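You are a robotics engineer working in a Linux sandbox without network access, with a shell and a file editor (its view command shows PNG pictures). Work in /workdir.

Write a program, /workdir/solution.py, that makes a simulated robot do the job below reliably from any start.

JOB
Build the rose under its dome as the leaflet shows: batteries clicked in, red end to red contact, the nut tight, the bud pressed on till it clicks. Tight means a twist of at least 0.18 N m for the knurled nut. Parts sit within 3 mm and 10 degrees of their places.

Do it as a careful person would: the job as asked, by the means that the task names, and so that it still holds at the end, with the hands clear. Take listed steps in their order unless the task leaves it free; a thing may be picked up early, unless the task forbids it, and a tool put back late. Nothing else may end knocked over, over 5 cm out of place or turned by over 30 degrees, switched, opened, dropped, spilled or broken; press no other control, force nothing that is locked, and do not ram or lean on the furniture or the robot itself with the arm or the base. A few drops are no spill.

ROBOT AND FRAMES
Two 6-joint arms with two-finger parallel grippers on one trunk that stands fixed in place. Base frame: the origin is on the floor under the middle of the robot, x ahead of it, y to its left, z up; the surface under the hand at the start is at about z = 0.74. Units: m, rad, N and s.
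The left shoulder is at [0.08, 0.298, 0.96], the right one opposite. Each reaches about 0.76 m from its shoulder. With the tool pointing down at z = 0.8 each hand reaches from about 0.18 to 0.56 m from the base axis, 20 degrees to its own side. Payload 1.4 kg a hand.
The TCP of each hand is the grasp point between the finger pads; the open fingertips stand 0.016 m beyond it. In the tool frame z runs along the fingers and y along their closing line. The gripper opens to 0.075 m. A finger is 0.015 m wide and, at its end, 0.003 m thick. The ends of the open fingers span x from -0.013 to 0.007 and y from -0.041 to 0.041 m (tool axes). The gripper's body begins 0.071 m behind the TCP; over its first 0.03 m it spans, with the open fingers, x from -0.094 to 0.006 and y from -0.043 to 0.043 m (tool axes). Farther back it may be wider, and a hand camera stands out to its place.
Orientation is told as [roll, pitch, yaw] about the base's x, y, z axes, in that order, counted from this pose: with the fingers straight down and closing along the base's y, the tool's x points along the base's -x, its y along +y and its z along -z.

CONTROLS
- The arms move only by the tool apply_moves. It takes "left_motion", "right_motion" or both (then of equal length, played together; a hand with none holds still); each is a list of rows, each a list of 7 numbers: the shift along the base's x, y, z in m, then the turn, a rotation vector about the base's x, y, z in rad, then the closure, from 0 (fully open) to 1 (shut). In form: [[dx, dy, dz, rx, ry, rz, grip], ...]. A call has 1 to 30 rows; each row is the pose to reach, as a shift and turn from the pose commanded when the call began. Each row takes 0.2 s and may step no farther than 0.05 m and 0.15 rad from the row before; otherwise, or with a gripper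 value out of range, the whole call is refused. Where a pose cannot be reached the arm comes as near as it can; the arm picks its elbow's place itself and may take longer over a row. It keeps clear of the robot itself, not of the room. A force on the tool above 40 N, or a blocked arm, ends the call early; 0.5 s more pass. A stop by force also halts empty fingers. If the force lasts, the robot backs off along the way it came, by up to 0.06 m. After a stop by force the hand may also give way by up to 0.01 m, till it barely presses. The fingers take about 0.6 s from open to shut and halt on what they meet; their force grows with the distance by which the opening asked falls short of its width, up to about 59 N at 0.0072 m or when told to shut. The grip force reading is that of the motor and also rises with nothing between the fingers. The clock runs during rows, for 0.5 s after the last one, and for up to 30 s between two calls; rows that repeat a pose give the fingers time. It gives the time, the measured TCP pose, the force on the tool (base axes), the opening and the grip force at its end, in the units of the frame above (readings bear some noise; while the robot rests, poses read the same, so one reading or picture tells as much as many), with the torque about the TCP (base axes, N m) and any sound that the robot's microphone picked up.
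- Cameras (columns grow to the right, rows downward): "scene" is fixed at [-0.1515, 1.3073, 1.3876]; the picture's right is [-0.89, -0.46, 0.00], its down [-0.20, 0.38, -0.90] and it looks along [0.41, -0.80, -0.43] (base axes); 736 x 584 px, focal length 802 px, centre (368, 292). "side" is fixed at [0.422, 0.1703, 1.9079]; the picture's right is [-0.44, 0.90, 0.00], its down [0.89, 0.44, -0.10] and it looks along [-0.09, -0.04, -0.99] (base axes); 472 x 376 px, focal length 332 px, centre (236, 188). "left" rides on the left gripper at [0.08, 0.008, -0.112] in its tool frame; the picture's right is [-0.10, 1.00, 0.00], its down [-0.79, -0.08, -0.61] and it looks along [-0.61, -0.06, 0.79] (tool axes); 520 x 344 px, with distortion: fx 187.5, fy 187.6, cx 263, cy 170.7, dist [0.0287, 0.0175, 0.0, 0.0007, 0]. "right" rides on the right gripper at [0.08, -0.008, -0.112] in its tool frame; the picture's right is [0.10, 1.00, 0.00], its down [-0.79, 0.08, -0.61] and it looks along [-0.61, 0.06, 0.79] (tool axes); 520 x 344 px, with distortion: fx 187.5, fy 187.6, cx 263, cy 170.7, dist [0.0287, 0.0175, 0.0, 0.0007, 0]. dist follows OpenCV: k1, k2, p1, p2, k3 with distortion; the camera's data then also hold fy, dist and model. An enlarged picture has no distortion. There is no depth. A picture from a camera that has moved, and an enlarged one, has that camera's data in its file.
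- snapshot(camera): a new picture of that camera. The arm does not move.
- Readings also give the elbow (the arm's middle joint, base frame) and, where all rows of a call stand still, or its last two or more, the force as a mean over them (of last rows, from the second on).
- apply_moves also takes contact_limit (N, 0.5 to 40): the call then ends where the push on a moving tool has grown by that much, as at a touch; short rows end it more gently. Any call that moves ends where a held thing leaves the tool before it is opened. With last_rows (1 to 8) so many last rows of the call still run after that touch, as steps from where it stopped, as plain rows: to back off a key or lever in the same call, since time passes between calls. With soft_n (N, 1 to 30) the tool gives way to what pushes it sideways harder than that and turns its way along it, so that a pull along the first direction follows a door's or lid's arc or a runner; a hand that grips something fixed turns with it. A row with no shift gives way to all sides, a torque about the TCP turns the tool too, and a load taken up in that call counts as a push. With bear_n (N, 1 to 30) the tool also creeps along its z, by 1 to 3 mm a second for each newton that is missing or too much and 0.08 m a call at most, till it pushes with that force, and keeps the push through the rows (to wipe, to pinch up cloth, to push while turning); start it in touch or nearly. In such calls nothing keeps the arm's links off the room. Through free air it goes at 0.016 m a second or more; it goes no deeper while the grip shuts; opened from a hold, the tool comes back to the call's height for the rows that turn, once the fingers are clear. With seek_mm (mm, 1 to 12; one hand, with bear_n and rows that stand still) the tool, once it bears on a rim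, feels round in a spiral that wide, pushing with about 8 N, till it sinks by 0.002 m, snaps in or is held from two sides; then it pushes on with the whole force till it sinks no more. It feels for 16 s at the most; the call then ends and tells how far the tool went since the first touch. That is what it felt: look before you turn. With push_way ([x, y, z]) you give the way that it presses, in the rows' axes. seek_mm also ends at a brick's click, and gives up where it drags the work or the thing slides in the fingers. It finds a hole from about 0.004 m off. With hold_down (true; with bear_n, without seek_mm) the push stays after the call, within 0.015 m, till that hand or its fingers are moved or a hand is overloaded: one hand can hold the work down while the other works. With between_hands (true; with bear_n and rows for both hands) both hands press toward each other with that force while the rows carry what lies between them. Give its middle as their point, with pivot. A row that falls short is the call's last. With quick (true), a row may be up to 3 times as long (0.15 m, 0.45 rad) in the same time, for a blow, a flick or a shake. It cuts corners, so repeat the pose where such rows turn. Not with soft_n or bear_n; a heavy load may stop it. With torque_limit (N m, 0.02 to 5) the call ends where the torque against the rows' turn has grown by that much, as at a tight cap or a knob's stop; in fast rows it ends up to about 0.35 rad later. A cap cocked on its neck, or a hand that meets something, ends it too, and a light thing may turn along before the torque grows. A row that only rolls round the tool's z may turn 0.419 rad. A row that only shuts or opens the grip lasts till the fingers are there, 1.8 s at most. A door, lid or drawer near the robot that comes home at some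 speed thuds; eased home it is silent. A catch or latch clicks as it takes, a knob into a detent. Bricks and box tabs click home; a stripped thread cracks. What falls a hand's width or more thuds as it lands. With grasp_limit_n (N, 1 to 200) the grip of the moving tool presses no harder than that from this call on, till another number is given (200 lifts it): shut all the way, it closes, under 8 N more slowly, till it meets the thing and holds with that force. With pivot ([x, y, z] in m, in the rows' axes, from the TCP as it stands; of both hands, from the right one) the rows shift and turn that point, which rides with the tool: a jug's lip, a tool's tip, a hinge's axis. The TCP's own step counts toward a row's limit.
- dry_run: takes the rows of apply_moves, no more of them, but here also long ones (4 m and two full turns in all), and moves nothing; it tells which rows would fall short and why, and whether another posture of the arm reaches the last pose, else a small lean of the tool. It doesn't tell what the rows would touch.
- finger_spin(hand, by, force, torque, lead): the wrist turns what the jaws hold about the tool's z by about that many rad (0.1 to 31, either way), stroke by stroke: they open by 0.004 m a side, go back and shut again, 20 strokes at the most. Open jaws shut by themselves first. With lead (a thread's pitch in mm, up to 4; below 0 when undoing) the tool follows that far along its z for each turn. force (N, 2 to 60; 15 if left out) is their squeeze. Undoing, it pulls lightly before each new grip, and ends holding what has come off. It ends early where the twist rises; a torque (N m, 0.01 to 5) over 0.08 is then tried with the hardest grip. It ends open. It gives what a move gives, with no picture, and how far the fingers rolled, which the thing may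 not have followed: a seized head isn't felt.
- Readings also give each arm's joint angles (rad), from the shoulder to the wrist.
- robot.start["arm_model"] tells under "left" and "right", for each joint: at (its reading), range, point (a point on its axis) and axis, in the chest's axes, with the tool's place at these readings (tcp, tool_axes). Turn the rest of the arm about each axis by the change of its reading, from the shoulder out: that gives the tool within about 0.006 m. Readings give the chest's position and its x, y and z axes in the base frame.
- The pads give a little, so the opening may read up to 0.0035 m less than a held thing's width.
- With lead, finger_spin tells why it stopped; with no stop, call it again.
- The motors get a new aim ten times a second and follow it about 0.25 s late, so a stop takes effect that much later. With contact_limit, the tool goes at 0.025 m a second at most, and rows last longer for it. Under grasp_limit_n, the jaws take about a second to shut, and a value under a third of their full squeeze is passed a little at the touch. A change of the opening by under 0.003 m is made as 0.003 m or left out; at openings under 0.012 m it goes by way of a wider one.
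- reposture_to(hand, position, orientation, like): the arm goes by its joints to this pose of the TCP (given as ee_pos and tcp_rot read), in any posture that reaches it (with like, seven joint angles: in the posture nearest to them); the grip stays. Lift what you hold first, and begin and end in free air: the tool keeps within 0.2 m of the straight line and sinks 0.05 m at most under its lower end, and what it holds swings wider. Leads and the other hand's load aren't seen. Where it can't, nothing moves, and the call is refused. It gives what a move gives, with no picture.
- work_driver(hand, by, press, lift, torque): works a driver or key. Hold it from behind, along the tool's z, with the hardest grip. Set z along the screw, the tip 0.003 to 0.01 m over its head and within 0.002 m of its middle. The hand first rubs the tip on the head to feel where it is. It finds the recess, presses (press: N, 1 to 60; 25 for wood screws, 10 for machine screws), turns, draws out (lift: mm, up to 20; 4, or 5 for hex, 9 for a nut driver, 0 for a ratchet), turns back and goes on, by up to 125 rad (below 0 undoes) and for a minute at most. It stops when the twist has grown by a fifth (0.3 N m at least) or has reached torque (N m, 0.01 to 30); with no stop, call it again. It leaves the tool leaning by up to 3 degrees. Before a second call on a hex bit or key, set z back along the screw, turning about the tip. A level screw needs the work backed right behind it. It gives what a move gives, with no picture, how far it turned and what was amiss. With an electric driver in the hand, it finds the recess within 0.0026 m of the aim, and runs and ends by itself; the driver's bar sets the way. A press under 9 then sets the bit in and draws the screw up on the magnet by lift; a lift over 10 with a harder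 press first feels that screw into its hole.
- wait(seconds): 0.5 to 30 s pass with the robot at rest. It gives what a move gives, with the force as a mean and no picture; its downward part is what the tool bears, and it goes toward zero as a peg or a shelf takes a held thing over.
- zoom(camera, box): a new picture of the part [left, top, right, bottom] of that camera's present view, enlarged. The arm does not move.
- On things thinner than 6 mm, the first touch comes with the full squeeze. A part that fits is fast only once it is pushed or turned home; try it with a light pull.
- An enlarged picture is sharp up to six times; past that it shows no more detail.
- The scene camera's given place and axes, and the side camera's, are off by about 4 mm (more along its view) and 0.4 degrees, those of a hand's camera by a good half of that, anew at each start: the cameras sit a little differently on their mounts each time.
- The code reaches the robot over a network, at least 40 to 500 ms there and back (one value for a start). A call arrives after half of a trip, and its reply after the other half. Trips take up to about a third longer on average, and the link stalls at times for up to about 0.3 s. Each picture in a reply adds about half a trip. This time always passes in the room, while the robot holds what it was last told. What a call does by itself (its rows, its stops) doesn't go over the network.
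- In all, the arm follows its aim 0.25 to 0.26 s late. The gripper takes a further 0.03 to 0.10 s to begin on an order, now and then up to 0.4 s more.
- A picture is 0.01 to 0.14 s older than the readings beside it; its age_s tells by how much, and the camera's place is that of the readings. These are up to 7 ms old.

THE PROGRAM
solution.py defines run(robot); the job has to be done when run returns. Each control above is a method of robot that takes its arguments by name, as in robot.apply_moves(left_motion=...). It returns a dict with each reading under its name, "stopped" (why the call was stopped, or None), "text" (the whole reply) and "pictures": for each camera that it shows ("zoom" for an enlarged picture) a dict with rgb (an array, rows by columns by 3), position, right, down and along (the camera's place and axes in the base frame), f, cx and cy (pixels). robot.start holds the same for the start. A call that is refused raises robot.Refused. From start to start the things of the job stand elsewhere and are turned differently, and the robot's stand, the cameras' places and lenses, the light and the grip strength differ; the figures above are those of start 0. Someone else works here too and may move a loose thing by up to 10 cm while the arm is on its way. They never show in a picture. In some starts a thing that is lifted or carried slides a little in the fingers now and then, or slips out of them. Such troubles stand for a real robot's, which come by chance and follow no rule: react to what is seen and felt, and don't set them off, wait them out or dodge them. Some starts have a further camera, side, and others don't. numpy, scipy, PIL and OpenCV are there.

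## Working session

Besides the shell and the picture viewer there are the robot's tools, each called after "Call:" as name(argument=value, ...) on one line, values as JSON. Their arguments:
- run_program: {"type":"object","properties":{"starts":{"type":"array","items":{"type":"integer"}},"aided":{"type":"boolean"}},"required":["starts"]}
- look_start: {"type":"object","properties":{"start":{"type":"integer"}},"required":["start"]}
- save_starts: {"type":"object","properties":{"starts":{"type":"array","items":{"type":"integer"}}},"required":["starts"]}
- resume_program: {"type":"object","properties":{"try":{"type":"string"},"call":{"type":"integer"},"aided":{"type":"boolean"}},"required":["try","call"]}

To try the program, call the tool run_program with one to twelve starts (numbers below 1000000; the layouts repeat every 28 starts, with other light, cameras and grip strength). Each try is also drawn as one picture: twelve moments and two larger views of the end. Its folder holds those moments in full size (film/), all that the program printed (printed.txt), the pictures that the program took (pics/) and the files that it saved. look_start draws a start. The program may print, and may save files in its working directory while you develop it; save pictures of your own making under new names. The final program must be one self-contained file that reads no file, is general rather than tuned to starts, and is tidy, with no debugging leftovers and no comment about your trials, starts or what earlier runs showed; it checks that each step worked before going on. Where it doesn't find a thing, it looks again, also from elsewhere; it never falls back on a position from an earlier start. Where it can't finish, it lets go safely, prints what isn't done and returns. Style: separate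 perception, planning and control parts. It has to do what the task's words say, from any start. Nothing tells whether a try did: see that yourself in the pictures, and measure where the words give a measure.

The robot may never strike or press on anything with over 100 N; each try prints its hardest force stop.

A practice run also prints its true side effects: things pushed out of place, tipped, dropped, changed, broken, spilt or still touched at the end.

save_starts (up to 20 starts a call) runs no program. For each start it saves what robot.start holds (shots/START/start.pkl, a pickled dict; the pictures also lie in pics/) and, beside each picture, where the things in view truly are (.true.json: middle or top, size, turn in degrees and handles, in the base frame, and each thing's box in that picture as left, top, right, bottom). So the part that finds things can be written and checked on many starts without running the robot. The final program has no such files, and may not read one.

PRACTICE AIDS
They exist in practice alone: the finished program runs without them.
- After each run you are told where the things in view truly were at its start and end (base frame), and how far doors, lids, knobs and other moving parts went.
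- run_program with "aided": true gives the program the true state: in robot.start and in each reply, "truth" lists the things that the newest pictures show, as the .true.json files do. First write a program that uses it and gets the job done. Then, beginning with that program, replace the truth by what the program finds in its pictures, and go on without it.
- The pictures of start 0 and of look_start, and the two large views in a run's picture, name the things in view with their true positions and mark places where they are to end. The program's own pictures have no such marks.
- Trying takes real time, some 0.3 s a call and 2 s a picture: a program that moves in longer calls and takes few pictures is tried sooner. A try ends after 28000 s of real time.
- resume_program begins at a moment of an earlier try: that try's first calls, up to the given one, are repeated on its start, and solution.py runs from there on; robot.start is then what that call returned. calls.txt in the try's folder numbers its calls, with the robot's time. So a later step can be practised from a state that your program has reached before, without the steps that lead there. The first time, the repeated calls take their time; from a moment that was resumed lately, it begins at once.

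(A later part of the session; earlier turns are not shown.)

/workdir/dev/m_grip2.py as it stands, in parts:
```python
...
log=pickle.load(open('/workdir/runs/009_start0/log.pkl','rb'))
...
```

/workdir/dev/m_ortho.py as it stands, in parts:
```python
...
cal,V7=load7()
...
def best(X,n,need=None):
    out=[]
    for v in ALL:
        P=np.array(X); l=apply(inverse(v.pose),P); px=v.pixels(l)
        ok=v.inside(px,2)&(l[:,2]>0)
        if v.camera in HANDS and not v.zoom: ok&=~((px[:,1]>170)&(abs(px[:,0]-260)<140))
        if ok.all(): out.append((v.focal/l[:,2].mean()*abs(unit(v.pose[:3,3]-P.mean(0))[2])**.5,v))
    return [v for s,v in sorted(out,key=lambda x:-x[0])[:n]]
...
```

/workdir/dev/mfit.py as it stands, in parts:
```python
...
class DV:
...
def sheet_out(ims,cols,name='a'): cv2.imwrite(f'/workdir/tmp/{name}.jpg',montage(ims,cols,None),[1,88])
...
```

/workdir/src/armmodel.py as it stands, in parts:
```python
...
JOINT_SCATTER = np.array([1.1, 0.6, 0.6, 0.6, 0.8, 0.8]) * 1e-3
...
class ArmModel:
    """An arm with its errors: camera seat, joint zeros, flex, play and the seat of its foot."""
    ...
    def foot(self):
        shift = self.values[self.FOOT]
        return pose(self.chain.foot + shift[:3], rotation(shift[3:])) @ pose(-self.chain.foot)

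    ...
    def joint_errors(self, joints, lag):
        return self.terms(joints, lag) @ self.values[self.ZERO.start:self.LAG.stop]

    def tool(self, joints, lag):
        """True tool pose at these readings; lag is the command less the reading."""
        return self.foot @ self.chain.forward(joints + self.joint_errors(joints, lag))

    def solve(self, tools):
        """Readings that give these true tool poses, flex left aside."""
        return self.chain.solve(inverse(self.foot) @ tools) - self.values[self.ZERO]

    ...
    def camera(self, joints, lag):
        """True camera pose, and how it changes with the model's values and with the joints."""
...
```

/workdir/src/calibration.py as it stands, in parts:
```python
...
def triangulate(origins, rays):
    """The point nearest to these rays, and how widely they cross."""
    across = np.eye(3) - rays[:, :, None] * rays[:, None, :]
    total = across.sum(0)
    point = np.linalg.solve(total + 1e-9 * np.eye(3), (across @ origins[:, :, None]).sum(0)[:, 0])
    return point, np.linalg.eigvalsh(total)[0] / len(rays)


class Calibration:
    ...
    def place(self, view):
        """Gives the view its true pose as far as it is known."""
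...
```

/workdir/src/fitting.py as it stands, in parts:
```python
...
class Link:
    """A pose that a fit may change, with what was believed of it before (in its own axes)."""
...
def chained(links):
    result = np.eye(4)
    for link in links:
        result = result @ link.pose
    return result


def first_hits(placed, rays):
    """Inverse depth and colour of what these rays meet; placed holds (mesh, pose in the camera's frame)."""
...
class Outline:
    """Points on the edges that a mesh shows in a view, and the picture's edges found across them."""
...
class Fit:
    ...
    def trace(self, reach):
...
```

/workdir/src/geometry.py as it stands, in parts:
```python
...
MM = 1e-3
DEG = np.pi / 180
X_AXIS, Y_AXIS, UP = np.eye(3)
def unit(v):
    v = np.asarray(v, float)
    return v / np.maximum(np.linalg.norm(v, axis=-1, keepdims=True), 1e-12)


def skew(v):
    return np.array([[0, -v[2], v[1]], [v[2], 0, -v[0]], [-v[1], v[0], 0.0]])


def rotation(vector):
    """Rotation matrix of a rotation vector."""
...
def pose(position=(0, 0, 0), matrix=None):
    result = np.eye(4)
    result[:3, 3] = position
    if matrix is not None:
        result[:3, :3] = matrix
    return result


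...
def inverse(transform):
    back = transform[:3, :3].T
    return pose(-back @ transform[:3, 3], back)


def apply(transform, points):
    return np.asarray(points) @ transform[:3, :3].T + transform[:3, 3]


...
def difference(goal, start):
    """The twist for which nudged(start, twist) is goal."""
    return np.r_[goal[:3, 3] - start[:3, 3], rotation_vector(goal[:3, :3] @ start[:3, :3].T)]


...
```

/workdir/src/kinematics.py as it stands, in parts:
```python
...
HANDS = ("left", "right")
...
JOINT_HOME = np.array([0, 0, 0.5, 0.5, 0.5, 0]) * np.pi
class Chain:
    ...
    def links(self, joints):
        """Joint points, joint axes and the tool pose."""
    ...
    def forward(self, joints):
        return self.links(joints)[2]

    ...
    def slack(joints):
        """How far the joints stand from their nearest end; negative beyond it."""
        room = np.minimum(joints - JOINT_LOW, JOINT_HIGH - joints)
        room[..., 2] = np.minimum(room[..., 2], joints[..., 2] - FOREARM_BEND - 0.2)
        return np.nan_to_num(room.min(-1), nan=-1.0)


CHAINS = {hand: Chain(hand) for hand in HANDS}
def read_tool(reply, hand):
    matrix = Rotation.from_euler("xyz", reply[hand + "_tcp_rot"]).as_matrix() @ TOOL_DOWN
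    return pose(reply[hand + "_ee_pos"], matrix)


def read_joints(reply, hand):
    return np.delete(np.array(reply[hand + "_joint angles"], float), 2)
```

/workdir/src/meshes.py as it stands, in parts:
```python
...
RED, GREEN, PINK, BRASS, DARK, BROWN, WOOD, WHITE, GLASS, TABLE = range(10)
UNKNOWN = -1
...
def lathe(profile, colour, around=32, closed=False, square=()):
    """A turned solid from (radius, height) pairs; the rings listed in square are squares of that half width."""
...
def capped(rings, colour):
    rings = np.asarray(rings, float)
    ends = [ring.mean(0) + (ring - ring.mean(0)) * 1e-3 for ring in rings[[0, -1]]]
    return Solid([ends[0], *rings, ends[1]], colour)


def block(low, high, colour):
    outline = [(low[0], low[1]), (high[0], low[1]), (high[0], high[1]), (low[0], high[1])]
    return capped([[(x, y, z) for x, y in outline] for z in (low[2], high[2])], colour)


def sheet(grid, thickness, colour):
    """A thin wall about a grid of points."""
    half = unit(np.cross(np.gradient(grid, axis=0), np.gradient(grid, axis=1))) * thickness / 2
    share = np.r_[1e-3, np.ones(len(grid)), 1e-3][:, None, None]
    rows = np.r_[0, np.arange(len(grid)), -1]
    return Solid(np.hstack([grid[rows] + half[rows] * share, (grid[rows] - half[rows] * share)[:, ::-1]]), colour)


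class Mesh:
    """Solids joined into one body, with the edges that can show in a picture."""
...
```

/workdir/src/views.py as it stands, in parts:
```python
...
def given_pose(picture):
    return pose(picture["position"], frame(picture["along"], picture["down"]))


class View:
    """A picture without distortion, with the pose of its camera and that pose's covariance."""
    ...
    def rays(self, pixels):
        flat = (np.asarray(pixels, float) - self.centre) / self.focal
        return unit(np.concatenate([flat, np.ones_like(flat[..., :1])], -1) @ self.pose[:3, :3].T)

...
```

```bash
cd /workdir
cat > src/shapes.py <<'E'
import numpy as np
from geometry import *
from meshes import *

# ----------------------------------------------------------------------------
# The shapes of the kit's parts and of the things on the bench, in millimetres.
# Each stands on z = 0 with its axis along z, as it does in the finished rose.
# ----------------------------------------------------------------------------
TABLE_HEIGHT = 0.74
BATTERY_SIDE, BATTERY_HEIGHT = 29, 21
PETAL_CIRCLE = 13


def at(x=0, y=0, z=0, yaw=0, pitch=0, roll=0):
    """A pose from millimetres and degrees."""
    return pose(np.array([x, y, z]) * MM, rotation(UP * yaw * DEG) @ rotation(Y_AXIS * pitch * DEG)
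                @ rotation(X_AXIS * roll * DEG))


def rod(radius, low, high, colour, square=False):
    return lathe([(0, low), (radius, low), (radius, high), (0, high)], colour, 8 if square else 12,
                 square=range(4) if square else ())


def base_shape():
    """The label faces -y and the red contacts stand on the +x side."""
    solids = [lathe([(0, 0), (76, 0), (76, 28), (73, 36), (64.5, 36), (64.5, 30), (52, 30), (52, 10), (0, 10)], BROWN, 48),
              lathe([(0, 10), (8, 10), (8, 53), (7, 54), (3.25, 54), (3.25, 27), (0, 27)], BRASS, 24, square=(4, 5))]
    for y in (-BATTERY_SIDE, BATTERY_SIDE):
        for x, colour in ((16, RED), (-16, WHITE)):
            solids.append(block((x - 2.9, y - 7.4, 10), (x + 2.9, y + 7.4, 14), DARK))
            solids += [block((x - 2.9, y + 7.4 * way, 10), (x + 2.9, y + 10.3 * way, 21.3), DARK) for way in (1, -1)]
            solids.append(block((26.3 * np.sign(x), y - 3.8, 10), (28.1 * np.sign(x), y + 3.8, 26), colour))
    return Mesh(*solids)


def battery_shape():
    """Centred on its middle, the red end up."""
    return Mesh(lathe([(0, -25), (7, -25), (7, 8.8), (7, 23.7), (2.6, 23.7), (2.6, 25.2), (0, 25.2)],
                      [DARK, DARK, RED, RED, WHITE, WHITE], 20))


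def stem_shape():
    return Mesh(lathe([(0, 0), (2.4, 0), (3, 0.8), (3, 105), (2.44, 106), (0, 106)], GREEN, 8, square=range(6)),
                lathe([(0, 105), (2.5, 105), (2.5, 110.4), (1.5, 112), (0, 112)], GREEN, 16))


def leaf_shape():
    """The blade points along +x."""
    x = np.array([8.6, 11.8, 14.9, 18.5, 21.5, 24.9, 27.8, 29.4, 31.2, 34.5, 37.6, 40.8, 44.1, 47.2, 50.1])
    half = np.array([0.5, 2.9, 6.5, 11.3, 12.1, 14.8, 13.6, 14, 14.6, 12, 11.5, 8.2, 6.4, 3.3, 0.9])
    u = (x - x[0]) / np.ptp(x)
    z = 8.63 + 8.58 * u + 4 * u * (1 - u) * (3.28 + 2.06 * u)
    blade = np.stack([np.stack([x, side * half, z + 0.28 * abs(side) * half], 1) for side in (-1, 0, 1)], 1)
    collar = lathe([(3.25, 0), (6.1, 0), (7, 0.9), (7, 13.1), (6.1, 14), (3.25, 14)], GREEN, 24, True, (0, 5))
    return Mesh(collar, sheet(blade, 1.16, GREEN), rod(1.3, 6, 9.6, GREEN).at(at(z=8.5, pitch=90)))


def calyx_shape():
    cup = lathe([(3.25, 0), (7.1, 0), (7, 2), (16.4, 6.6), (19.5, 11), (19.5, 19), (3.25, 19)], GREEN, 32, True, (0, 6))
    holes = [block((PETAL_CIRCLE - 2.25, -2.25, 18), (PETAL_CIRCLE + 2.25, 2.25, 19.02), DARK).at(at(yaw=90 * k))
             for k in range(4)]
    return Mesh(cup, *holes)


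def petal_wall(up, across):
    """Points of a petal's wall for shares up (0 to 1) and across (-1 to 1); the tab's root is the origin."""
    t = up * (1 - 0.23 * across ** 2 - 0.02 * across ** 4)
    radius = 14.86 + 13.59 * t ** 0.72 + 4 * t * (1 - t) * (11.64 - 3.86 * t) + 14.28 * t ** 6
    angle = np.interp(up, [0, 0.1, 0.2, 0.3, 0.4, 1], [10.3, 24, 32.3, 37.2, 39.5, 39.8]) * across * DEG
    return np.stack([radius * np.cos(angle) - PETAL_CIRCLE, radius * np.sin(angle), 0.68 + 39.56 * t], -1)


def petal_shape():
    """The flower's outside is +x."""
    wall = petal_wall(np.linspace(0, 1, 11)[:, None], np.linspace(-1, 1, 9))
    tab = lathe([(0, -12), (1.1, -12), (2, -11.1), (2, 1.5), (0, 1.5)], RED, 8, square=range(5))
    return Mesh(sheet(wall, 1.33, RED), tab)


def ring_shape(lobes, height, radius, half_angle, bulge, overlap):
    across = np.linspace(-1, 1, 7)
    t = np.linspace(0, 1, 7)[:, None] ** 1.3 * (1 - 0.2 * across ** 2)
    out = (7.5 + (radius - 7.5) * np.sin(t * np.pi / 2) + 4 * t * (1 - t) * bulge * (1.85 - 1.7 * t)
           + across * (overlap + (1 - overlap) * t))
    angle = half_angle * DEG * across
    wall = np.stack([out * np.cos(angle), out * np.sin(angle), 3.7 + (height - 3.7) * t], -1)
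    hub = lathe([(4.47, 0), (7.5, 0), (7.5, 8.5), (4.47, 8.5)], RED, 16, True)
    return Mesh(hub, *[sheet(wall, 1, RED).at(at(yaw=360 * k / lobes)) for k in range(lobes)])


def dome_shape():
    crown = [(61 * np.cos(t), 112 + 48 * np.sin(t)) for t in np.linspace(0, np.pi / 2, 8)]
    knob = [(0, 159.2), (10.8, 159.2), (6.8, 162.9), (6.8, 167), (11.8, 170), (11.8, 180), (9.3, 182), (0, 182)]
    return Mesh(lathe([(61, 0)] + crown, GLASS, 40), lathe(knob, BRASS, 24))


def far_board_shape():
    return Mesh(block((-55, -135, 0), (55, 135, 16), WOOD), *[rod(4, 15, 28, WOOD).at(at(-30, y)) for y in (-10, 90)])


def near_board_shape():
    pegs = [(-30, -47.5, 3, 26), (-30, 37.5, 3, 26), (-30, 122.5, 3, 26), (30, 57.5, 3, 21), (30, -52.5, 2.2, 18)]
    return Mesh(block((-55, -137.5, 0), (55, 137.5, 12), WOOD),
                *[rod(half, 11, top, WOOD, True).at(at(x, y)) for x, y, half, top in pegs])


def cradle_shape():
    return Mesh(block((-40, -35, 0), (40, 35, 8), WOOD),
                *[block((x - 1.5, y - 3, 7), (x + 1.5, y + 3, 15.5), WOOD) for x in (-31, -13, 13, 31) for y in (-16, 16)])


def tray_shape():
    corners = np.array([(-1, -1, 0), (1, -1, 0), (1, 1, 0), (-1, 1, 0)])
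    return Mesh(capped([corners * (48 - inset, 58.5 - inset, 0) + (0, 0, z)
                        for inset, z in ((0, 0), (0, 23), (2.5, 23), (2.5, 3))], RED))


def leaflet_shape():
    """The stand with a margin round it; the sheet's lower edge lies along y and leans back toward +x."""
    section = [(-6, 0), (-6, 4), (150, 275), (175, 275), (200, 0)]
    return Mesh(capped([[(x, y, z) for x, z in section] for y in (-235, 235)], WHITE))


class Kind:
    """A sort of thing: its shape, its main colour, its symmetry about z (0 for round) and how it tends to lie."""

    def __init__(self, name, mesh, colour, symmetry=1, rests=((0, 0),), count=1):
        self.name, self.mesh, self.colour, self.symmetry, self.count = name, mesh, colour, symmetry, count
        self.rests = [at(pitch=pitch) @ at(yaw=spin) for pitch, spin in rests]
        for rest in self.rests:
            rest[2, 3] = -apply(rest, mesh.points)[:, 2].min()


BASE = Kind("base", base_shape(), BROWN)
BATTERY = Kind("battery", battery_shape(), RED, 0, [(90, 0)], 2)
COVER = Kind("cover", Mesh(lathe([(8.6, 0), (56, 0), (56, 4), (17, 4), (15, 14), (8.6, 14)], GREEN, 40, True)), GREEN, 0)
NUT = Kind("nut", Mesh(lathe([(8.4, 0), (15.5, 0), (15.5, 8.4), (14.5, 9.4), (8.4, 9.4)], BRASS, 32, True)), BRASS, 0)
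STEM = Kind("stem", stem_shape(), GREEN, 4)
LEAF = Kind("leaf", leaf_shape(), GREEN, 1, [(21, 0), (23.5, 28), (23.5, -28)], 3)
CALYX = Kind("calyx", calyx_shape(), GREEN, 4)
PETAL = Kind("petal", petal_shape(), RED, 1, [(65.5, 9), (65.5, -9)], 4)
LARGE_RING = Kind("large ring", ring_shape(5, 40, 25.5, 46.1, 2.95, 0.26), RED, 5)
SMALL_RING = Kind("small ring", ring_shape(3, 35, 17.5, 76.8, 1.45, 0.09), RED, 3)
BUD = Kind("bud", Mesh(lathe([(0, 7), (2.6, 7), (2.6, 0.8), (3.4, 0), (6.2, 0), (6.9, 6), (8.5, 14), (8.5, 25.7),
                              (4, 34), (0, 34)], PINK, 20)), PINK, 0, [(90, 0), (0, 0)])
DOME = Kind("dome", dome_shape(), BRASS, 0)
FAR_BOARD = Kind("far board", far_board_shape(), WOOD)
NEAR_BOARD = Kind("near board", near_board_shape(), WOOD)
CRADLE = Kind("cradle", cradle_shape(), WOOD, 2)
TRAY = Kind("tray", tray_shape(), RED, 2)
LEAFLET = Kind("leaflet", leaflet_shape(), WHITE)
E
cat > src/robotshape.py <<'E'
import numpy as np
from geometry import *
from kinematics import *
from meshes import *
from shapes import *

# ----------------------------------------------------------------------------
# The robot's own shape.
# ----------------------------------------------------------------------------
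FULL_OPENING = 0.075
FINGERTIP = 0.016


def finger_shape():
    """In the tool's axes, for shut fingers."""
    levels = [(16, -4.4, 1.6), (14.5, -5.6, 3.2), (0, -18.6, 6), (-10, -27.4, 7.7), (-20, -36.4, 11.3),
              (-33, -48.1, 17), (-43, -60.9, 21.1), (-50, -74.5, 23.9), (-55, -92, 25.4), (-62, -94, 25)]
    return Mesh(capped([[(6.2, (16 - z) * 0.05, z), (6.2, outer, z), (back, outer, z), (back, (16 - z) * 0.05, z)]
                        for z, back, outer in levels], DARK))


FINGER = finger_shape()
PALM = Mesh(block((-95, -44, -90), (7, 44, -62), DARK), block((-95, -16, -111), (-74, 16, -90), DARK),
            rod(30, -200, -90, DARK).at(at(-44)), block((-15, -5, -131), (80, 5, -119), DARK),
            block((-12, -13, 0), (12, 13, 26), DARK).at(at(80, 0, -113, pitch=142)))
ARM_LINKS = [Mesh(rod(48, -70, 45, DARK)),
             Mesh(rod(42, 0, 264, UNKNOWN), rod(42, -48, 48, DARK).at(at(z=264, roll=90))),
             Mesh(rod(38, 30, 245, UNKNOWN).at(at(z=60, pitch=90)), rod(40, 0, 70, DARK).at(at(15, pitch=20)),
                  rod(36, -42, 42, DARK).at(at(245, 0, 60, roll=90))),
             Mesh(rod(33, 38, 105, DARK).at(at(z=-74, pitch=90)), block((-30, -34, -50), (62, 34, 0), DARK))]
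STAND = Mesh(block((-100, -445, 835), (168, 445, 895), DARK), rod(40, 890, 1700, DARK).at(at(-20)))
MIRRORED = np.diag([1.0, -1.0, 1.0, 1.0])


def finger_places(width):
    return [pose([0, width / 2, 0]), pose([0, -width / 2, 0])]


def arm_frames(hand, joints):
    """The poses of the arm's links up to the wrist."""
    chain, carried, frames = CHAINS[hand], np.eye(4), []
    for i in range(len(ARM_LINKS)):
        spin = rotation(chain.axes[i] * (joints[i] - JOINT_HOME[i]))
        carried = carried @ pose(chain.points[i] - spin @ chain.points[i], spin)
        frames.append(carried @ pose(chain.points[i]))
    return frames
E
cd dev && cat > m_arm.py <<'E'
from m_ortho import *
from m_grip2 import V as V9,log as log9
from robotshape import *
l7=pickle.load(open('/workdir/runs/007_start0/log.pkl','rb'))
def draw(v,st,size):
    items=[(STAND,[Link(cal.arms['left'].foot,0)])]
    for h in HANDS:
        q=read_joints(st,h); a=cal.arms[h]; qt=q+a.joint_errors(q,np.zeros(6)); T=a.tool(q,np.zeros(6))
        items+=[(m,[Link(a.foot@F,0)]) for m,F in zip(ARM_LINKS,arm_frames(h,qt))]+[(PALM,[Link(T,0)])]
    k=size/v.size[0]; im=cv2.resize(v.rgb[:,:,::-1].copy(),None,fx=k,fy=k,interpolation=cv2.INTER_CUBIC); im=(255*(im/255.)**0.6).astype(np.uint8)
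    for m,l in items:
        o=Outline(v,m,l,[(a,chained(b)) for a,b in items if b is not l],most=500)
        for p,sil in zip((o.pixels+.5)*k-.5,o.silhouette):
            if sil or m is STAND: cv2.circle(im,tuple(np.round(p*8).astype(int)),8,(255,255,0),-1,cv2.LINE_AA,3)
    return im
ims=[]
from views import View
st=pickle.load(open('/workdir/shots/0/start.pkl','rb'))
for c in ('scene','side'):
    v=View(c,st['pictures'][c]); cal.place(v); ims.append(draw(DV(v,(0,0)),st,980))
for i in (0,4): ims.append(draw(V9[i],log9[i]['state'],980))
sheet_out(ims,2)
print({h:cal.arms[h].values[30:] for h in HANDS})
E
python m_arm.py
```

```text
{'left': array([-0.0096, -0.0004, -0.0034, -0.0002, -0.016 , -0.    ]), 'right': array([ 0.003 , -0.0045, -0.0042, -0.0024, -0.0137, -0.    ])}
```

View /workdir/tmp/a.jpg

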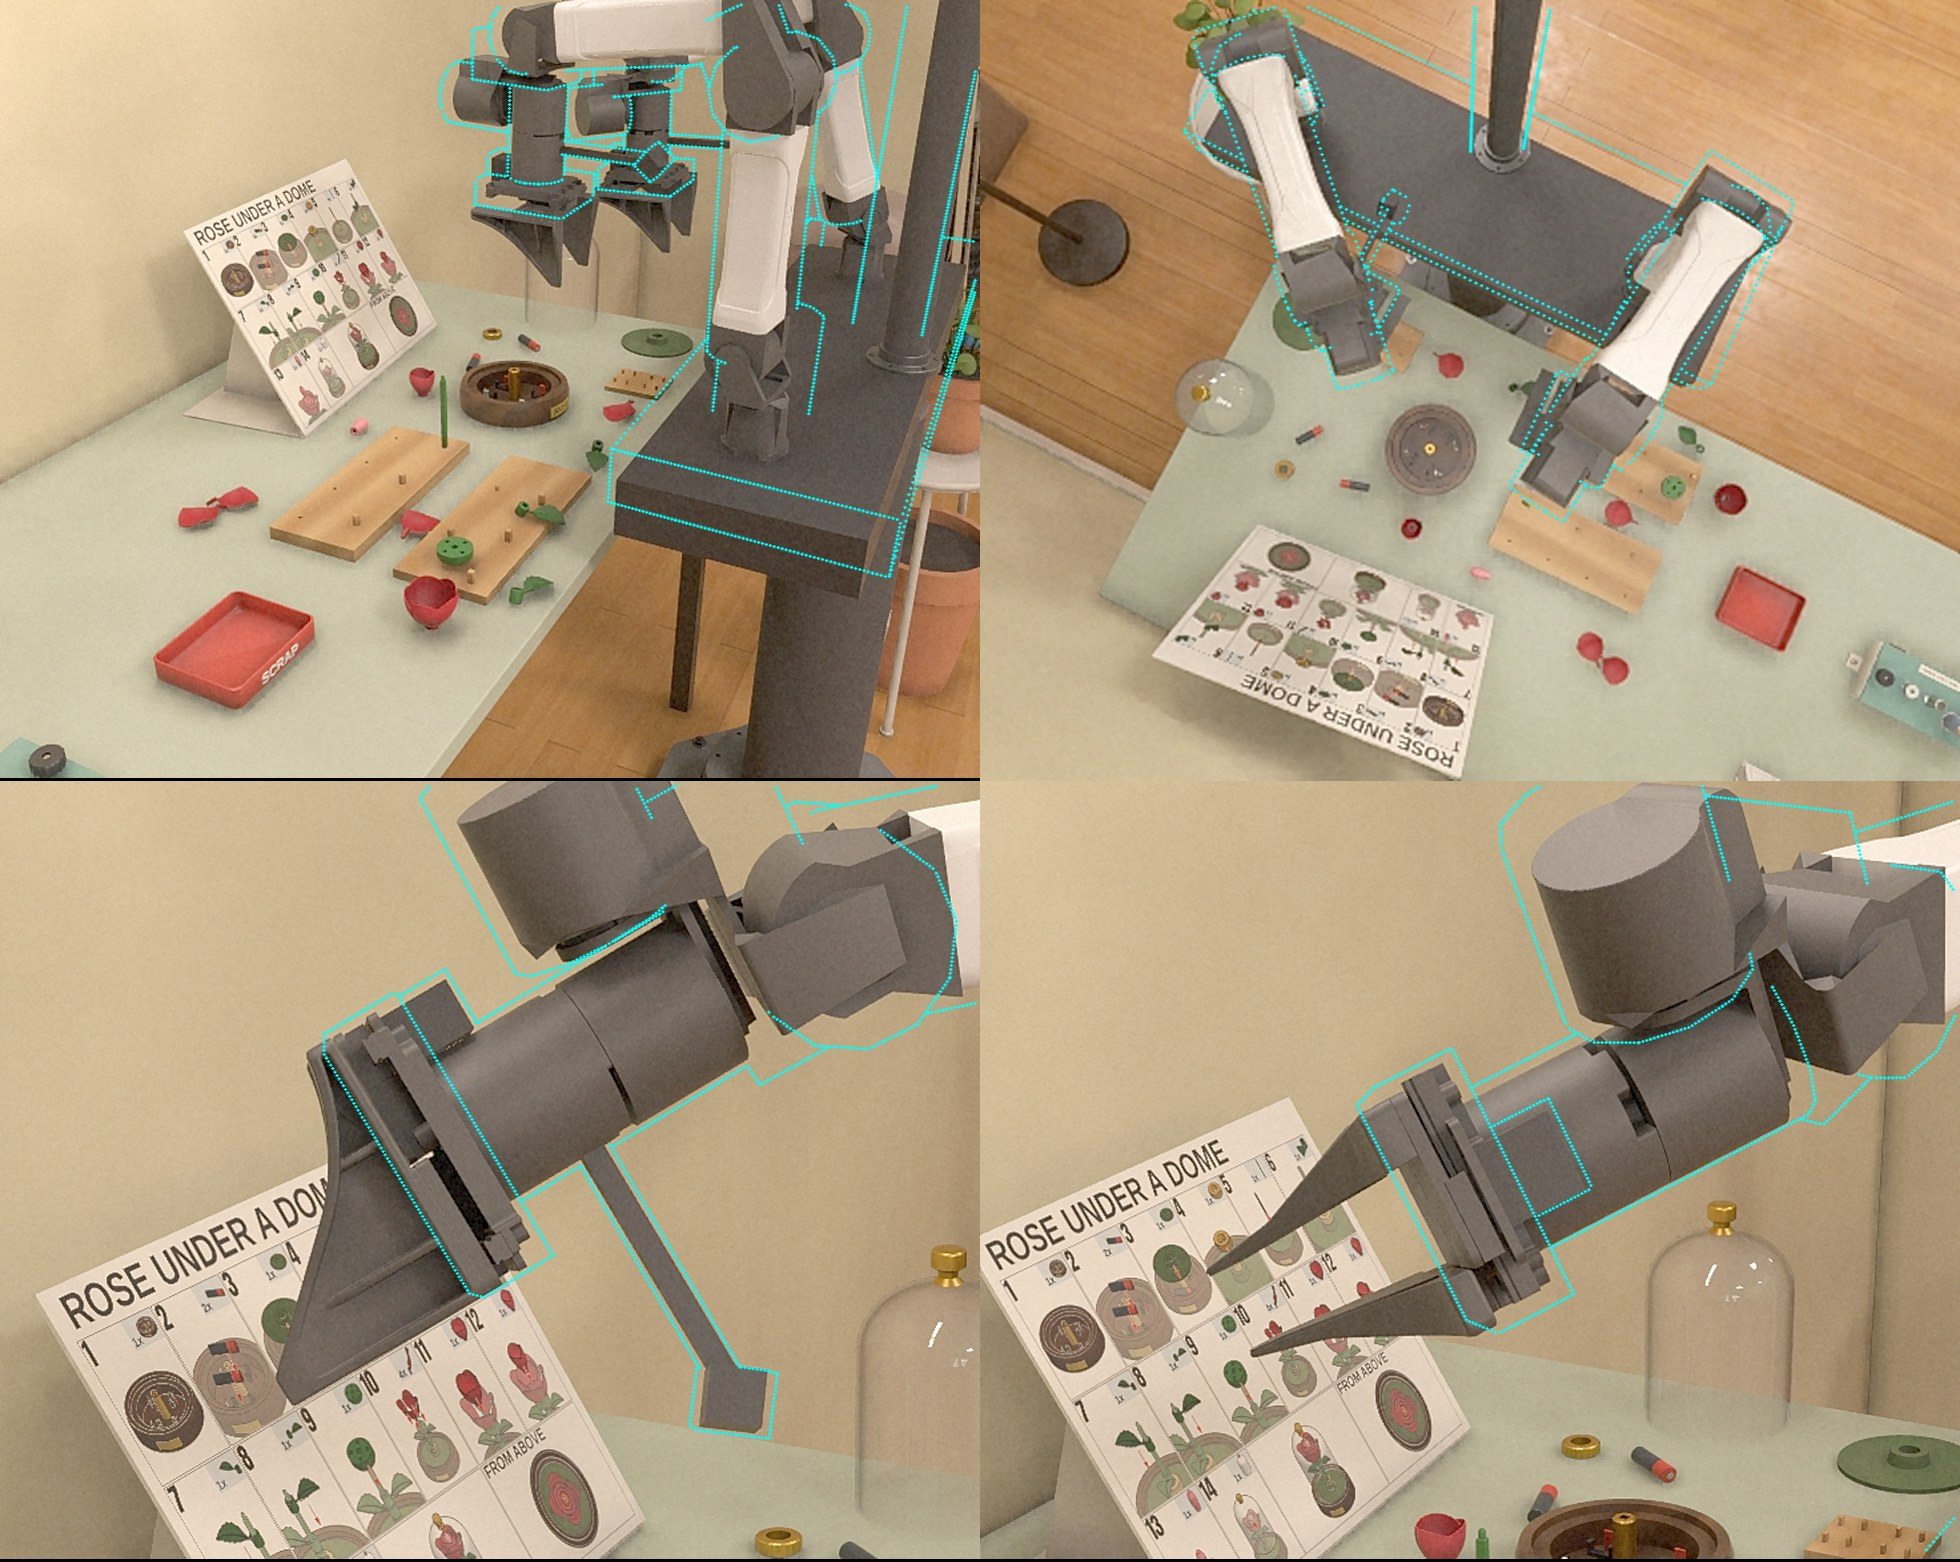

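```bash
cd /workdir/dev && cat > m_stand.py <<'E'
from m_ortho import *
from views import View
from calibration import triangulate
st=pickle.load(open('/workdir/shots/0/start.pkl','rb')); vs={}
for c in ('scene','side'):
    v=View(c,st['pictures'][c]); cal.place(v); vs[c]=v
def r(c,x,y): v=vs[c]; return v.rays(np.array([x,y])*v.size[0]/980-.5)
def tri(a,b): return triangulate(np.array([vs['scene'].pose[:3,3],vs['side'].pose[:3,3]]),np.array([r('scene',*a),r('side',*b)]))[0]
p=tri((617,483),(1690-980,384)); print(p); print(tri((901,358),(1503-980,153)))
def onz(c,x,y,z): d=r(c,x,y); o=vs[c].pose[:3,3]; return o+d*(z-o[2])/d[2]
print(onz('scene',865,547,p[2]),onz('side',1205-980,145,p[2]),onz('side',1380-980,73,p[2]),onz('side',1340-980,212,p[2]),onz('side',1600-980,335,p[2]))
d=r('scene',615,531); o=vs['scene'].pose[:3,3]; print(o+d*(p[1]-o[1])/d[1])
E
python m_stand.py
```

```text
[0.1596 0.4269 0.8459]
[-0.0471  0.0035  0.8576]
[-0.0823  0.4316  0.8459] [ 0.1523 -0.4327  0.8459] [-0.0816 -0.2361  0.8459] [ 0.1554 -0.1871  0.8459] [0.1525 0.2689 0.8459]
[0.1576 0.4269 0.7899]
```

```bash
cd /workdir/dev && cat > t_off.py <<'E'
from basic import *
from armmodel import *
from views import given_pose
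for run in ('006_start0','006_start28','007_start0'):
    log=pickle.load(open(f'/workdir/runs/{run}/log.pkl','rb'))
    for h in HANDS:
        a=ArmModel(h); D=[];J=[];K=[];F=[]
        for e in log:
            if e['cam']==h and e['box'] is None:
                T=given_pose(e['pic'])@inverse(a.mount); R=read_tool(e['state'],h); D.append(difference(T,R)); J.append(a.chain.solve(T)-read_joints(e['state'],h)); K.append(a.chain.solve(T)-a.chain.solve(R))
                F.append(difference(a.chain.forward(read_joints(e['state'],h)),R))
        for n,x in (('pic-read',D),('q pic-read',J),('q pic-ik',K),('fk-read',F)): x=np.array(x)*1e3; print(run,h,n,len(x),x.mean(0).round(2),x.std(0).round(2))
e=[e for e in log if e['cam']=='left'][0]; print({k:v for k,v in e['pic'].items() if k!='rgb'}); print(e['state'])
E
python t_off.py
```

```text
006_start0 left pic-read 45 [-0.44  1.   -0.17  0.09  0.84  0.25] [0.23 0.21 0.16 0.71 0.65 0.69]
006_start0 left q pic-read 45 [-2.89 -2.21  2.66  0.99 -1.56 -2.13] [1.8  2.18 2.68 2.37 1.29 2.05]
006_start0 left q pic-ik 45 [-2.63 -2.18  2.75  0.9  -1.27 -2.11] [1.87 2.14 2.9  2.52 1.48 2.11]
006_start0 left fk-read 45 [-0.02 -0.04 -0.01  0.24 -0.11 -0.15] [0.21 0.26 0.27 0.76 1.14 0.92]
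006_start0 right pic-read 45 [-0.26 -0.12 -0.15 -0.1   0.91  0.5 ] [0.21 0.22 0.17 0.63 0.67 0.79]
006_start0 right q pic-read 45 [-0.35 -0.18  0.5   0.78 -0.75 -0.62] [1.   0.96 1.3  1.26 0.88 1.  ]
006_start0 right q pic-ik 45 [-0.26 -0.42  0.67  0.74 -0.67 -0.56] [1.03 1.23 1.89 1.63 1.01 1.22]
006_start0 right fk-read 45 [-0.02  0.    0.04 -0.01 -0.12 -0.03] [0.26 0.27 0.33 0.97 1.29 1.1 ]
006_start28 left pic-read 45 [-1.01  0.02 -0.22  1.14 -0.01  0.94] [0.24 0.21 0.18 0.71 0.59 0.68]
006_start28 left q pic-read 45 [ 1.64 -3.28  3.71  0.37  2.07  1.96] [1.98 1.51 1.8  1.97 1.13 1.66]
006_start28 left q pic-ik 45 [ 1.71 -3.27  3.77  0.11  2.17  1.89] [1.77 1.58 1.94 2.01 1.34 1.84]
006_start28 left fk-read 45 [ 0.07 -0.01 -0.    0.02 -0.22 -0.07] [0.23 0.29 0.29 0.96 1.14 1.07]
006_start28 right pic-read 45 [-0.14  0.23 -0.07  1.27  0.23  1.36] [0.25 0.27 0.19 0.65 0.56 0.66]
006_start28 right q pic-read 45 [ 0.1  -0.14  0.6  -0.46 -1.54 -0.53] [0.98 1.11 1.28 1.57 0.9  1.22]
006_start28 right q pic-ik 45 [ 0.18 -0.23  0.61 -0.43 -1.54 -0.43] [1.35 1.26 1.64 1.71 1.53 1.41]
006_start28 right fk-read 45 [-0.03 -0.    0.02  0.18 -0.04  0.  ] [0.22 0.21 0.33 0.94 0.84 0.98]
007_start0 left pic-read 49 [-0.24  0.86 -0.1  -0.12  0.86  0.16] [0.21 0.26 0.17 0.77 0.58 0.75]
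007_start0 left q pic-read 49 [-2.2   0.7  -0.49  1.14  0.06 -2.34] [1.1  1.62 2.9  2.58 1.27 1.73]
007_start0 left q pic-ik 49 [-2.19  0.51 -0.03  0.79  0.04 -2.42] [1.11 1.88 3.27 3.16 1.1  1.98]
007_start0 left fk-read 49 [ 0.01 -0.05  0.01 -0.27 -0.24 -0.04] [0.3  0.22 0.25 0.87 1.05 0.97]
007_start0 right pic-read 17 [-0.18 -0.08 -0.13  0.05  1.52  0.28] [0.17 0.28 0.22 0.69 0.57 0.64]
007_start0 right q pic-read 17 [-0.27  0.16 -0.28  1.54 -0.88 -0.74] [0.98 0.95 1.55 1.65 0.8  1.41]
007_start0 right q pic-ik 17 [-0.32  0.65 -0.71  1.99 -1.   -0.67] [0.83 1.07 1.5  2.04 0.91 1.84]
007_start0 right fk-read 17 [ 0.03  0.01 -0.11 -0.16  0.32 -0.06] [0.24 0.28 0.37 0.69 1.25 0.93]
{'position': array([0.3442, 0.2546, 0.8797]), 'right': array([ 0.7635,  0.6224, -0.1721]), 'down': array([0.1991, 0.0266, 0.9796]), 'along': array([ 0.6144, -0.7822, -0.1036]), 'f': 187.5, 'cx': 263.0, 'cy': 170.7, 'fy': 187.6, 'dist': array([0.0287, 0.0175, 0.    , 0.0007, 0.    ]), 'model': 'radial', 'age_s': 0.024}
{'stopped': None, 't': 12.4, 'left_ee_pos': [0.4277, 0.146, 0.8609], 'left_tcp_rot': [-0.339, -0.765, -0.58], 'left_force': [0.4, 0.6, 1.7], 'left_mean force': [-0.25, 0.28, 1.58], 'left_torque': [0.02, 0.04, -0.01], 'left_width': 0.075, 'left_grip_force': 0.1, 'left_joint angles': [0.194, 0.283, 0.0, 2.157, 0.087, 0.986, -0.332], 'left_elbow': [0.1519, 0.2819, 1.2139], 'right_ee_pos': [0.1999, -0.552, 1.0199], 'right_tcp_rot': [-0.004, -0.29, -0.902], 'right_force': [1.3, -1.3, 1.6], 'right_mean force': [0.82, -1.34, 0.97], 'right_torque': [-0.02, 0.0, -0.04], 'right_width': 0.075, 'right_grip_force': 0.0, 'right_joint angles': [-1.065, -0.026, 0.0, 1.682, 1.199, 1.527, -0.157], 'right_elbow': [0.0661, -0.3109, 1.224], 'chest position': [-0.0001, 0.0001, 0.9602], 'chest axes':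 [[1.0, 0.0, 0.0], [0.0, 1.0, 0.0], [0.0, 0.0, 1.0]]}
```

```bash
cd /workdir && export OMP_NUM_THREADS=1 && sed -i 's/STAND = .*/STAND = Mesh(block((-85, -435, 790), (165, 435, 856), DARK), rod(30, 850, 1700, DARK).at(at(-45)))/; s/rod(48, -70, 45, DARK)/rod(48, -105, 45, DARK)/' src/robotshape.py && cd dev && cat > d_survey.py <<'E'
from basic import *
from armmodel import *
from robotshape import *
from fitting import first_hits
from views import given_pose
log=pickle.load(open('/workdir/runs/007_start0/log.pkl','rb')); print(difference(given_pose(log[0]['pic']),given_pose(log[1]['pic'])),{k:v for k,v in log[1]['pic'].items() if k!='rgb'},log[1]['box'])
rng=np.random.default_rng(0); c=CHAINS['left']; A=ArmModel('left')
HP=np.vstack([PALM.points,FINGER.points+[0,.0375,0],FINGER.points*[1,-1,1]-[0,.0375,0]])
def ok(q):
    T=c.forward(q); P=np.vstack([apply(T,HP)]+[apply(F,m.points) for m,F in list(zip(ARM_LINKS,arm_frames('left',q)))[2:]])
    H=apply(T,HP); pts=c.links(q)[0]
    def seg(a,b): t=np.clip((H-a)@(b-a)/((b-a)@(b-a)),0,1); return np.linalg.norm(H-a-t[:,None]*(b-a),axis=1).min()
    return P[:,2].min()>0.968 and P[:,1].min()>0.035 and (P[:,0]-(P[:,2]-0.965)*0.55).max()<0.67 and P[:,1].max()<0.75 and seg(pts[1],pts[2])>0.08 and seg(pts[2],pts[3])>0.045
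gx,gy=np.meshgrid(np.arange(.2,.8,.04),np.arange(-.62,.63,.04)); G=np.c_[gx.ravel(),gy.ravel(),np.full(gx.size,.75)]
W=np.where(G[:,0]>.66,.4,1)*np.where(abs(G[:,1])>.55,.6,1); mir=np.arange(len(G)).reshape(gx.shape)[::-1].ravel()
hand=[(PALM,inverse(A.mount)),(FINGER,inverse(A.mount)),(Mesh(type('s',(),dict(points=FINGER.points*[1,-1,1],faces=FINGER.faces[:,::-1],colours=FINGER.colours))),inverse(A.mount))]
u,v=np.meshgrid(np.arange(0,520,4),np.arange(0,344,4)); rays=np.stack([(u-263)/187.5,(v-170.7)/187.5,1+0*u],-1).reshape(-1,3); free=(first_hits(hand,rays)[0]==0).reshape(u.shape)
C=[]
while len(C)<2500:
    T=tool(rng.uniform([.2,.08,.98],[.62,.65,1.2]),rng.uniform(-1.3,1.1),rng.uniform(-.5,.9),rng.uniform(-.7,.7),rng.uniform(-1.9,1.9)); q=c.solve(T)
    if c.slack(q)>0.12 and ok(q): C.append(q)
def cover(q):
    K=c.forward(q)@A.mount; l=apply(inverse(K),G); px=l[:,:2]/np.maximum(l[:,2:],.01)*187.5+[263,170.7]; ins=(px>8).all(1)&(px<[512,336]).all(1)&(l[:,2]>0)
    ij=np.clip(px/4,0,[129,85]).astype(int); ins&=free[ij[:,1],ij[:,0]]
    r=unit(G-K[:3,3]); w=ins*(np.where(px[:,1]<166,2,1)*187.5/np.linalg.norm(l,axis=1)*1e-3)**2*np.clip(-r[:,2]*2,0,1)
    I=w[:,None,None]*(np.eye(3)-r[:,:,None]*r[:,None]); M=np.diag([1,-1,1.]); return I+M@I[mir]@M
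def calinfo(q):
    _,a,b=A.camera(q,rng.choice([-1,1],6)*np.array([5,16,8,8,8,9])*1e-3); S=(b*JOINT_SCATTER**2)@b.T+np.diag([.7e-3]*3+[1e-3]*3)**2; return a.T@np.linalg.inv(S)@a
work=[]
while len(work)<100:
    T=tool(rng.uniform([.22,-.2,.75],[.65,.6,.9]),rng.uniform(-1,.7),rng.uniform(0,.9),rng.uniform(-.3,.3),rng.uniform(-1.9,1.9)); q=c.solve(T)
    if c.slack(q)>0.05:
        K,a,_=A.camera(q,np.zeros(6)); X=apply(K,[0,0,.15]); work.append(a[:3]-skew(X-K[:3,3])@a[3:])
Wk=np.vstack(work); Wk=Wk.T@Wk/100
CI=np.array([cover(q) for q in C]); KI=np.array([calinfo(q) for q in C]); N=12
def cost(I,K): return (W*np.sqrt(np.trace(np.linalg.inv(I+.02*np.eye(3)),axis1=-1,axis2=-2))).sum(-1)/W.sum(), np.sqrt(np.einsum('...ij,ji',np.linalg.inv(K+np.diag(A.DOUBT**-2)),Wk))*1e3
S=[]
for it in range(3*N):
    if len(S)==N: S.pop(0)
    a,b=cost(CI[S].sum(0)+CI,KI[S].sum(0)+KI); k=np.argmin(a+0.6*b); S.append(k)
print(a[k],b[k]); I=CI[S].sum(0); print(np.sqrt(np.trace(np.linalg.inv(I+.02*np.eye(3)),axis1=-1,axis2=-2)).reshape(gx.shape)[16::2].round(1))
Q=np.array(C)[S]
def dist(a,b):
    qs=[a+(b-a)*u for u in np.linspace(0,1,12)]
    if not all(ok2(q) for q in qs): return 100
    Ts=[c.forward(q) for q in qs]; d=np.array([difference(x,y) for x,y in zip(Ts[1:],Ts)]); return np.maximum(np.linalg.norm(d[:,:3],axis=1)/.045,np.linalg.norm(d[:,3:],axis=1)/.14).sum()
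def ok2(q): P=apply(c.forward(q),HP); return P[:,2].min()>0.955 and P[:,1].min()>0.03 and (P[:,0]-(P[:,2]-0.965)*0.55).max()<0.69
D=np.array([[dist(a,b) for b in Q] for a in Q]); best=(1e9,)
for t in range(300):
    p=list(rng.permutation(N)); L=lambda p:sum(D[a,b] for a,b in zip(p,p[1:]))+4*abs(Q[p[0],5])+4*abs(Q[p[-1],5]); imp=True
    while imp:
        imp=False
        for i in range(N):
            for j in range(i+2,N+1):
                n=p[:i]+p[i:j][::-1]+p[j:]
                if L(n)<L(p)-1e-9: p=n; imp=True
    if L(p)<best[0]: best=(L(p),p)
print(best); print(Q[best[1]].round(2).tolist()); print([c.forward(q)[:3,3].round(2) for q in Q[best[1]]])
st=[pickle.load(open(f'/workdir/shots/{s}/start.pkl','rb')) for s in range(28)]
for h in HANDS: P=np.array([s[h+'_ee_pos']+s[h+'_tcp_rot'] for s in st]); print(h,P.min(0),P.max(0))
E
time python d_survey.py
```

```text
Still running in the background as job /tmp/bash_jobs.1000/c0c9101fe4a6 (pid 2767).
```

```bash
cat /tmp/bash_jobs.1000/c0c9101fe4a6/stdout /tmp/bash_jobs.1000/c0c9101fe4a6/stderr; kill -- -$(cat /tmp/bash_jobs.1000/c0c9101fe4a6/pid)
```

```text
(no output)
```

```bash
cd /workdir/dev && export OMP_NUM_THREADS=1 && sed -i 's/H=apply(T,HP); pts/H=apply(T,HP[HP[:,2]>-.16]); pts/; s/seg(pts\[2\],pts\[3\])>0.045/seg(pts[2],pts[3])>0.06/' d_survey.py && time timeout 300 python -u d_survey.py
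```

```text
[0. 0. 0. 0. 0. 0.] {'position': array([0.3442, 0.2546, 0.8797]), 'right': array([ 0.7635,  0.6224, -0.1721]), 'down': array([0.1991, 0.0266, 0.9796]), 'along': array([ 0.6144, -0.7822, -0.1036]), 'f': 296.0, 'cx': 261.5, 'cy': 260.7, 'age_s': 0.037} [np.float64(91.95552185714124), np.float64(0.0), np.float64(432.3775260799057), np.float64(225.20224894736725)]
1.1110665924985055 0.9533569590797674
[[1.1 1.  0.9 0.9 0.8 0.9 0.8 0.8 0.9 0.9 1.  1.1 1.1 1.1 1.3 1.3]
 [1.2 1.1 0.9 0.9 0.9 0.9 0.9 0.9 0.9 0.9 0.9 1.  1.2 1.3 1.4 1.4]
 [1.2 1.  0.9 0.9 0.8 0.8 0.9 1.  1.  1.1 1.1 1.1 1.3 1.2 1.3 1.4]
 [1.5 1.2 1.  0.9 0.9 0.9 1.  0.9 1.  1.  1.1 1.1 1.2 1.3 1.4 1.5]
 [1.3 1.1 1.1 1.1 0.9 0.9 1.  1.  1.  1.  1.1 1.1 1.2 1.2 1.3 1.5]
 [1.2 1.1 1.2 1.1 1.1 1.1 1.1 0.9 0.9 1.  1.  1.1 1.2 1.3 1.4 1.5]
 [1.3 1.2 1.2 1.2 1.2 1.  1.1 1.1 1.1 1.1 1.1 1.2 1.3 1.4 1.4 1.5]
 [1.4 1.4 1.4 1.2 1.2 1.2 1.3 1.3 1.4 1.5 1.5 1.6 1.7 1.8 2.  2.1]]
(np.float64(79.87999239549491), [np.int64(6), np.int64(1), np.int64(5), np.int64(3), np.int64(0), np.int64(10), np.int64(4), np.int64(7), np.int64(2), np.int64(9), np.int64(11), np.int64(8)])
[[-0.18, -0.01, 1.93, 1.37, 0.99, 0.4], [-0.39, 0.69, 0.65, 1.4, 1.09, 1.48], [0.93, -0.93, 2.29, 1.19, 2.24, 1.56], [0.66, -0.3, 2.07, 0.85, 1.58, 0.56], [-0.46, -0.1, 1.88, 1.2, 1.01, -1.23], [-1.34, -0.21, 2.05, 0.71, 0.76, -1.86], [-1.09, 0.17, 1.64, 1.04, 0.91, -1.77], [-0.4, 0.8, 0.66, 1.37, 1.18, -1.84], [0.07, 0.44, 1.45, 0.91, 2.19, -1.94], [0.5, 0.1, 0.95, 1.39, 1.32, -1.02], [0.09, 0.44, 1.25, 1.29, 0.99, -1.61], [0.13, 0.15, 1.79, 0.5, 1.07, -0.57]]
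[array([0.27, 0.23, 1.  ]), array([0.56, 0.38, 1.09]), array([0.21, 0.21, 1.03]), array([0.27, 0.11, 1.  ]), array([0.33, 0.37, 0.99]), array([0.23, 0.62, 1.04]), array([0.3 , 0.62, 1.  ]), array([0.56, 0.48, 1.  ]), array([0.53, 0.4 , 1.01]), array([0.38, 0.12, 1.19]), array([0.47, 0.21, 1.  ]), array([0.48, 0.19, 0.99])]
left [ 0.221   0.009   0.9631 -0.012  -0.014  -0.01  ] [0.3453 0.5031 1.0154 0.012  0.01   0.008 ]
right [ 0.2447 -0.4646  0.9638 -0.014  -0.014  -0.016 ] [ 0.3494 -0.0033  1.0229  0.012   0.007   0.009 ]
real	0m18.953s
user	0m17.870s
sys	0m1.010s
```

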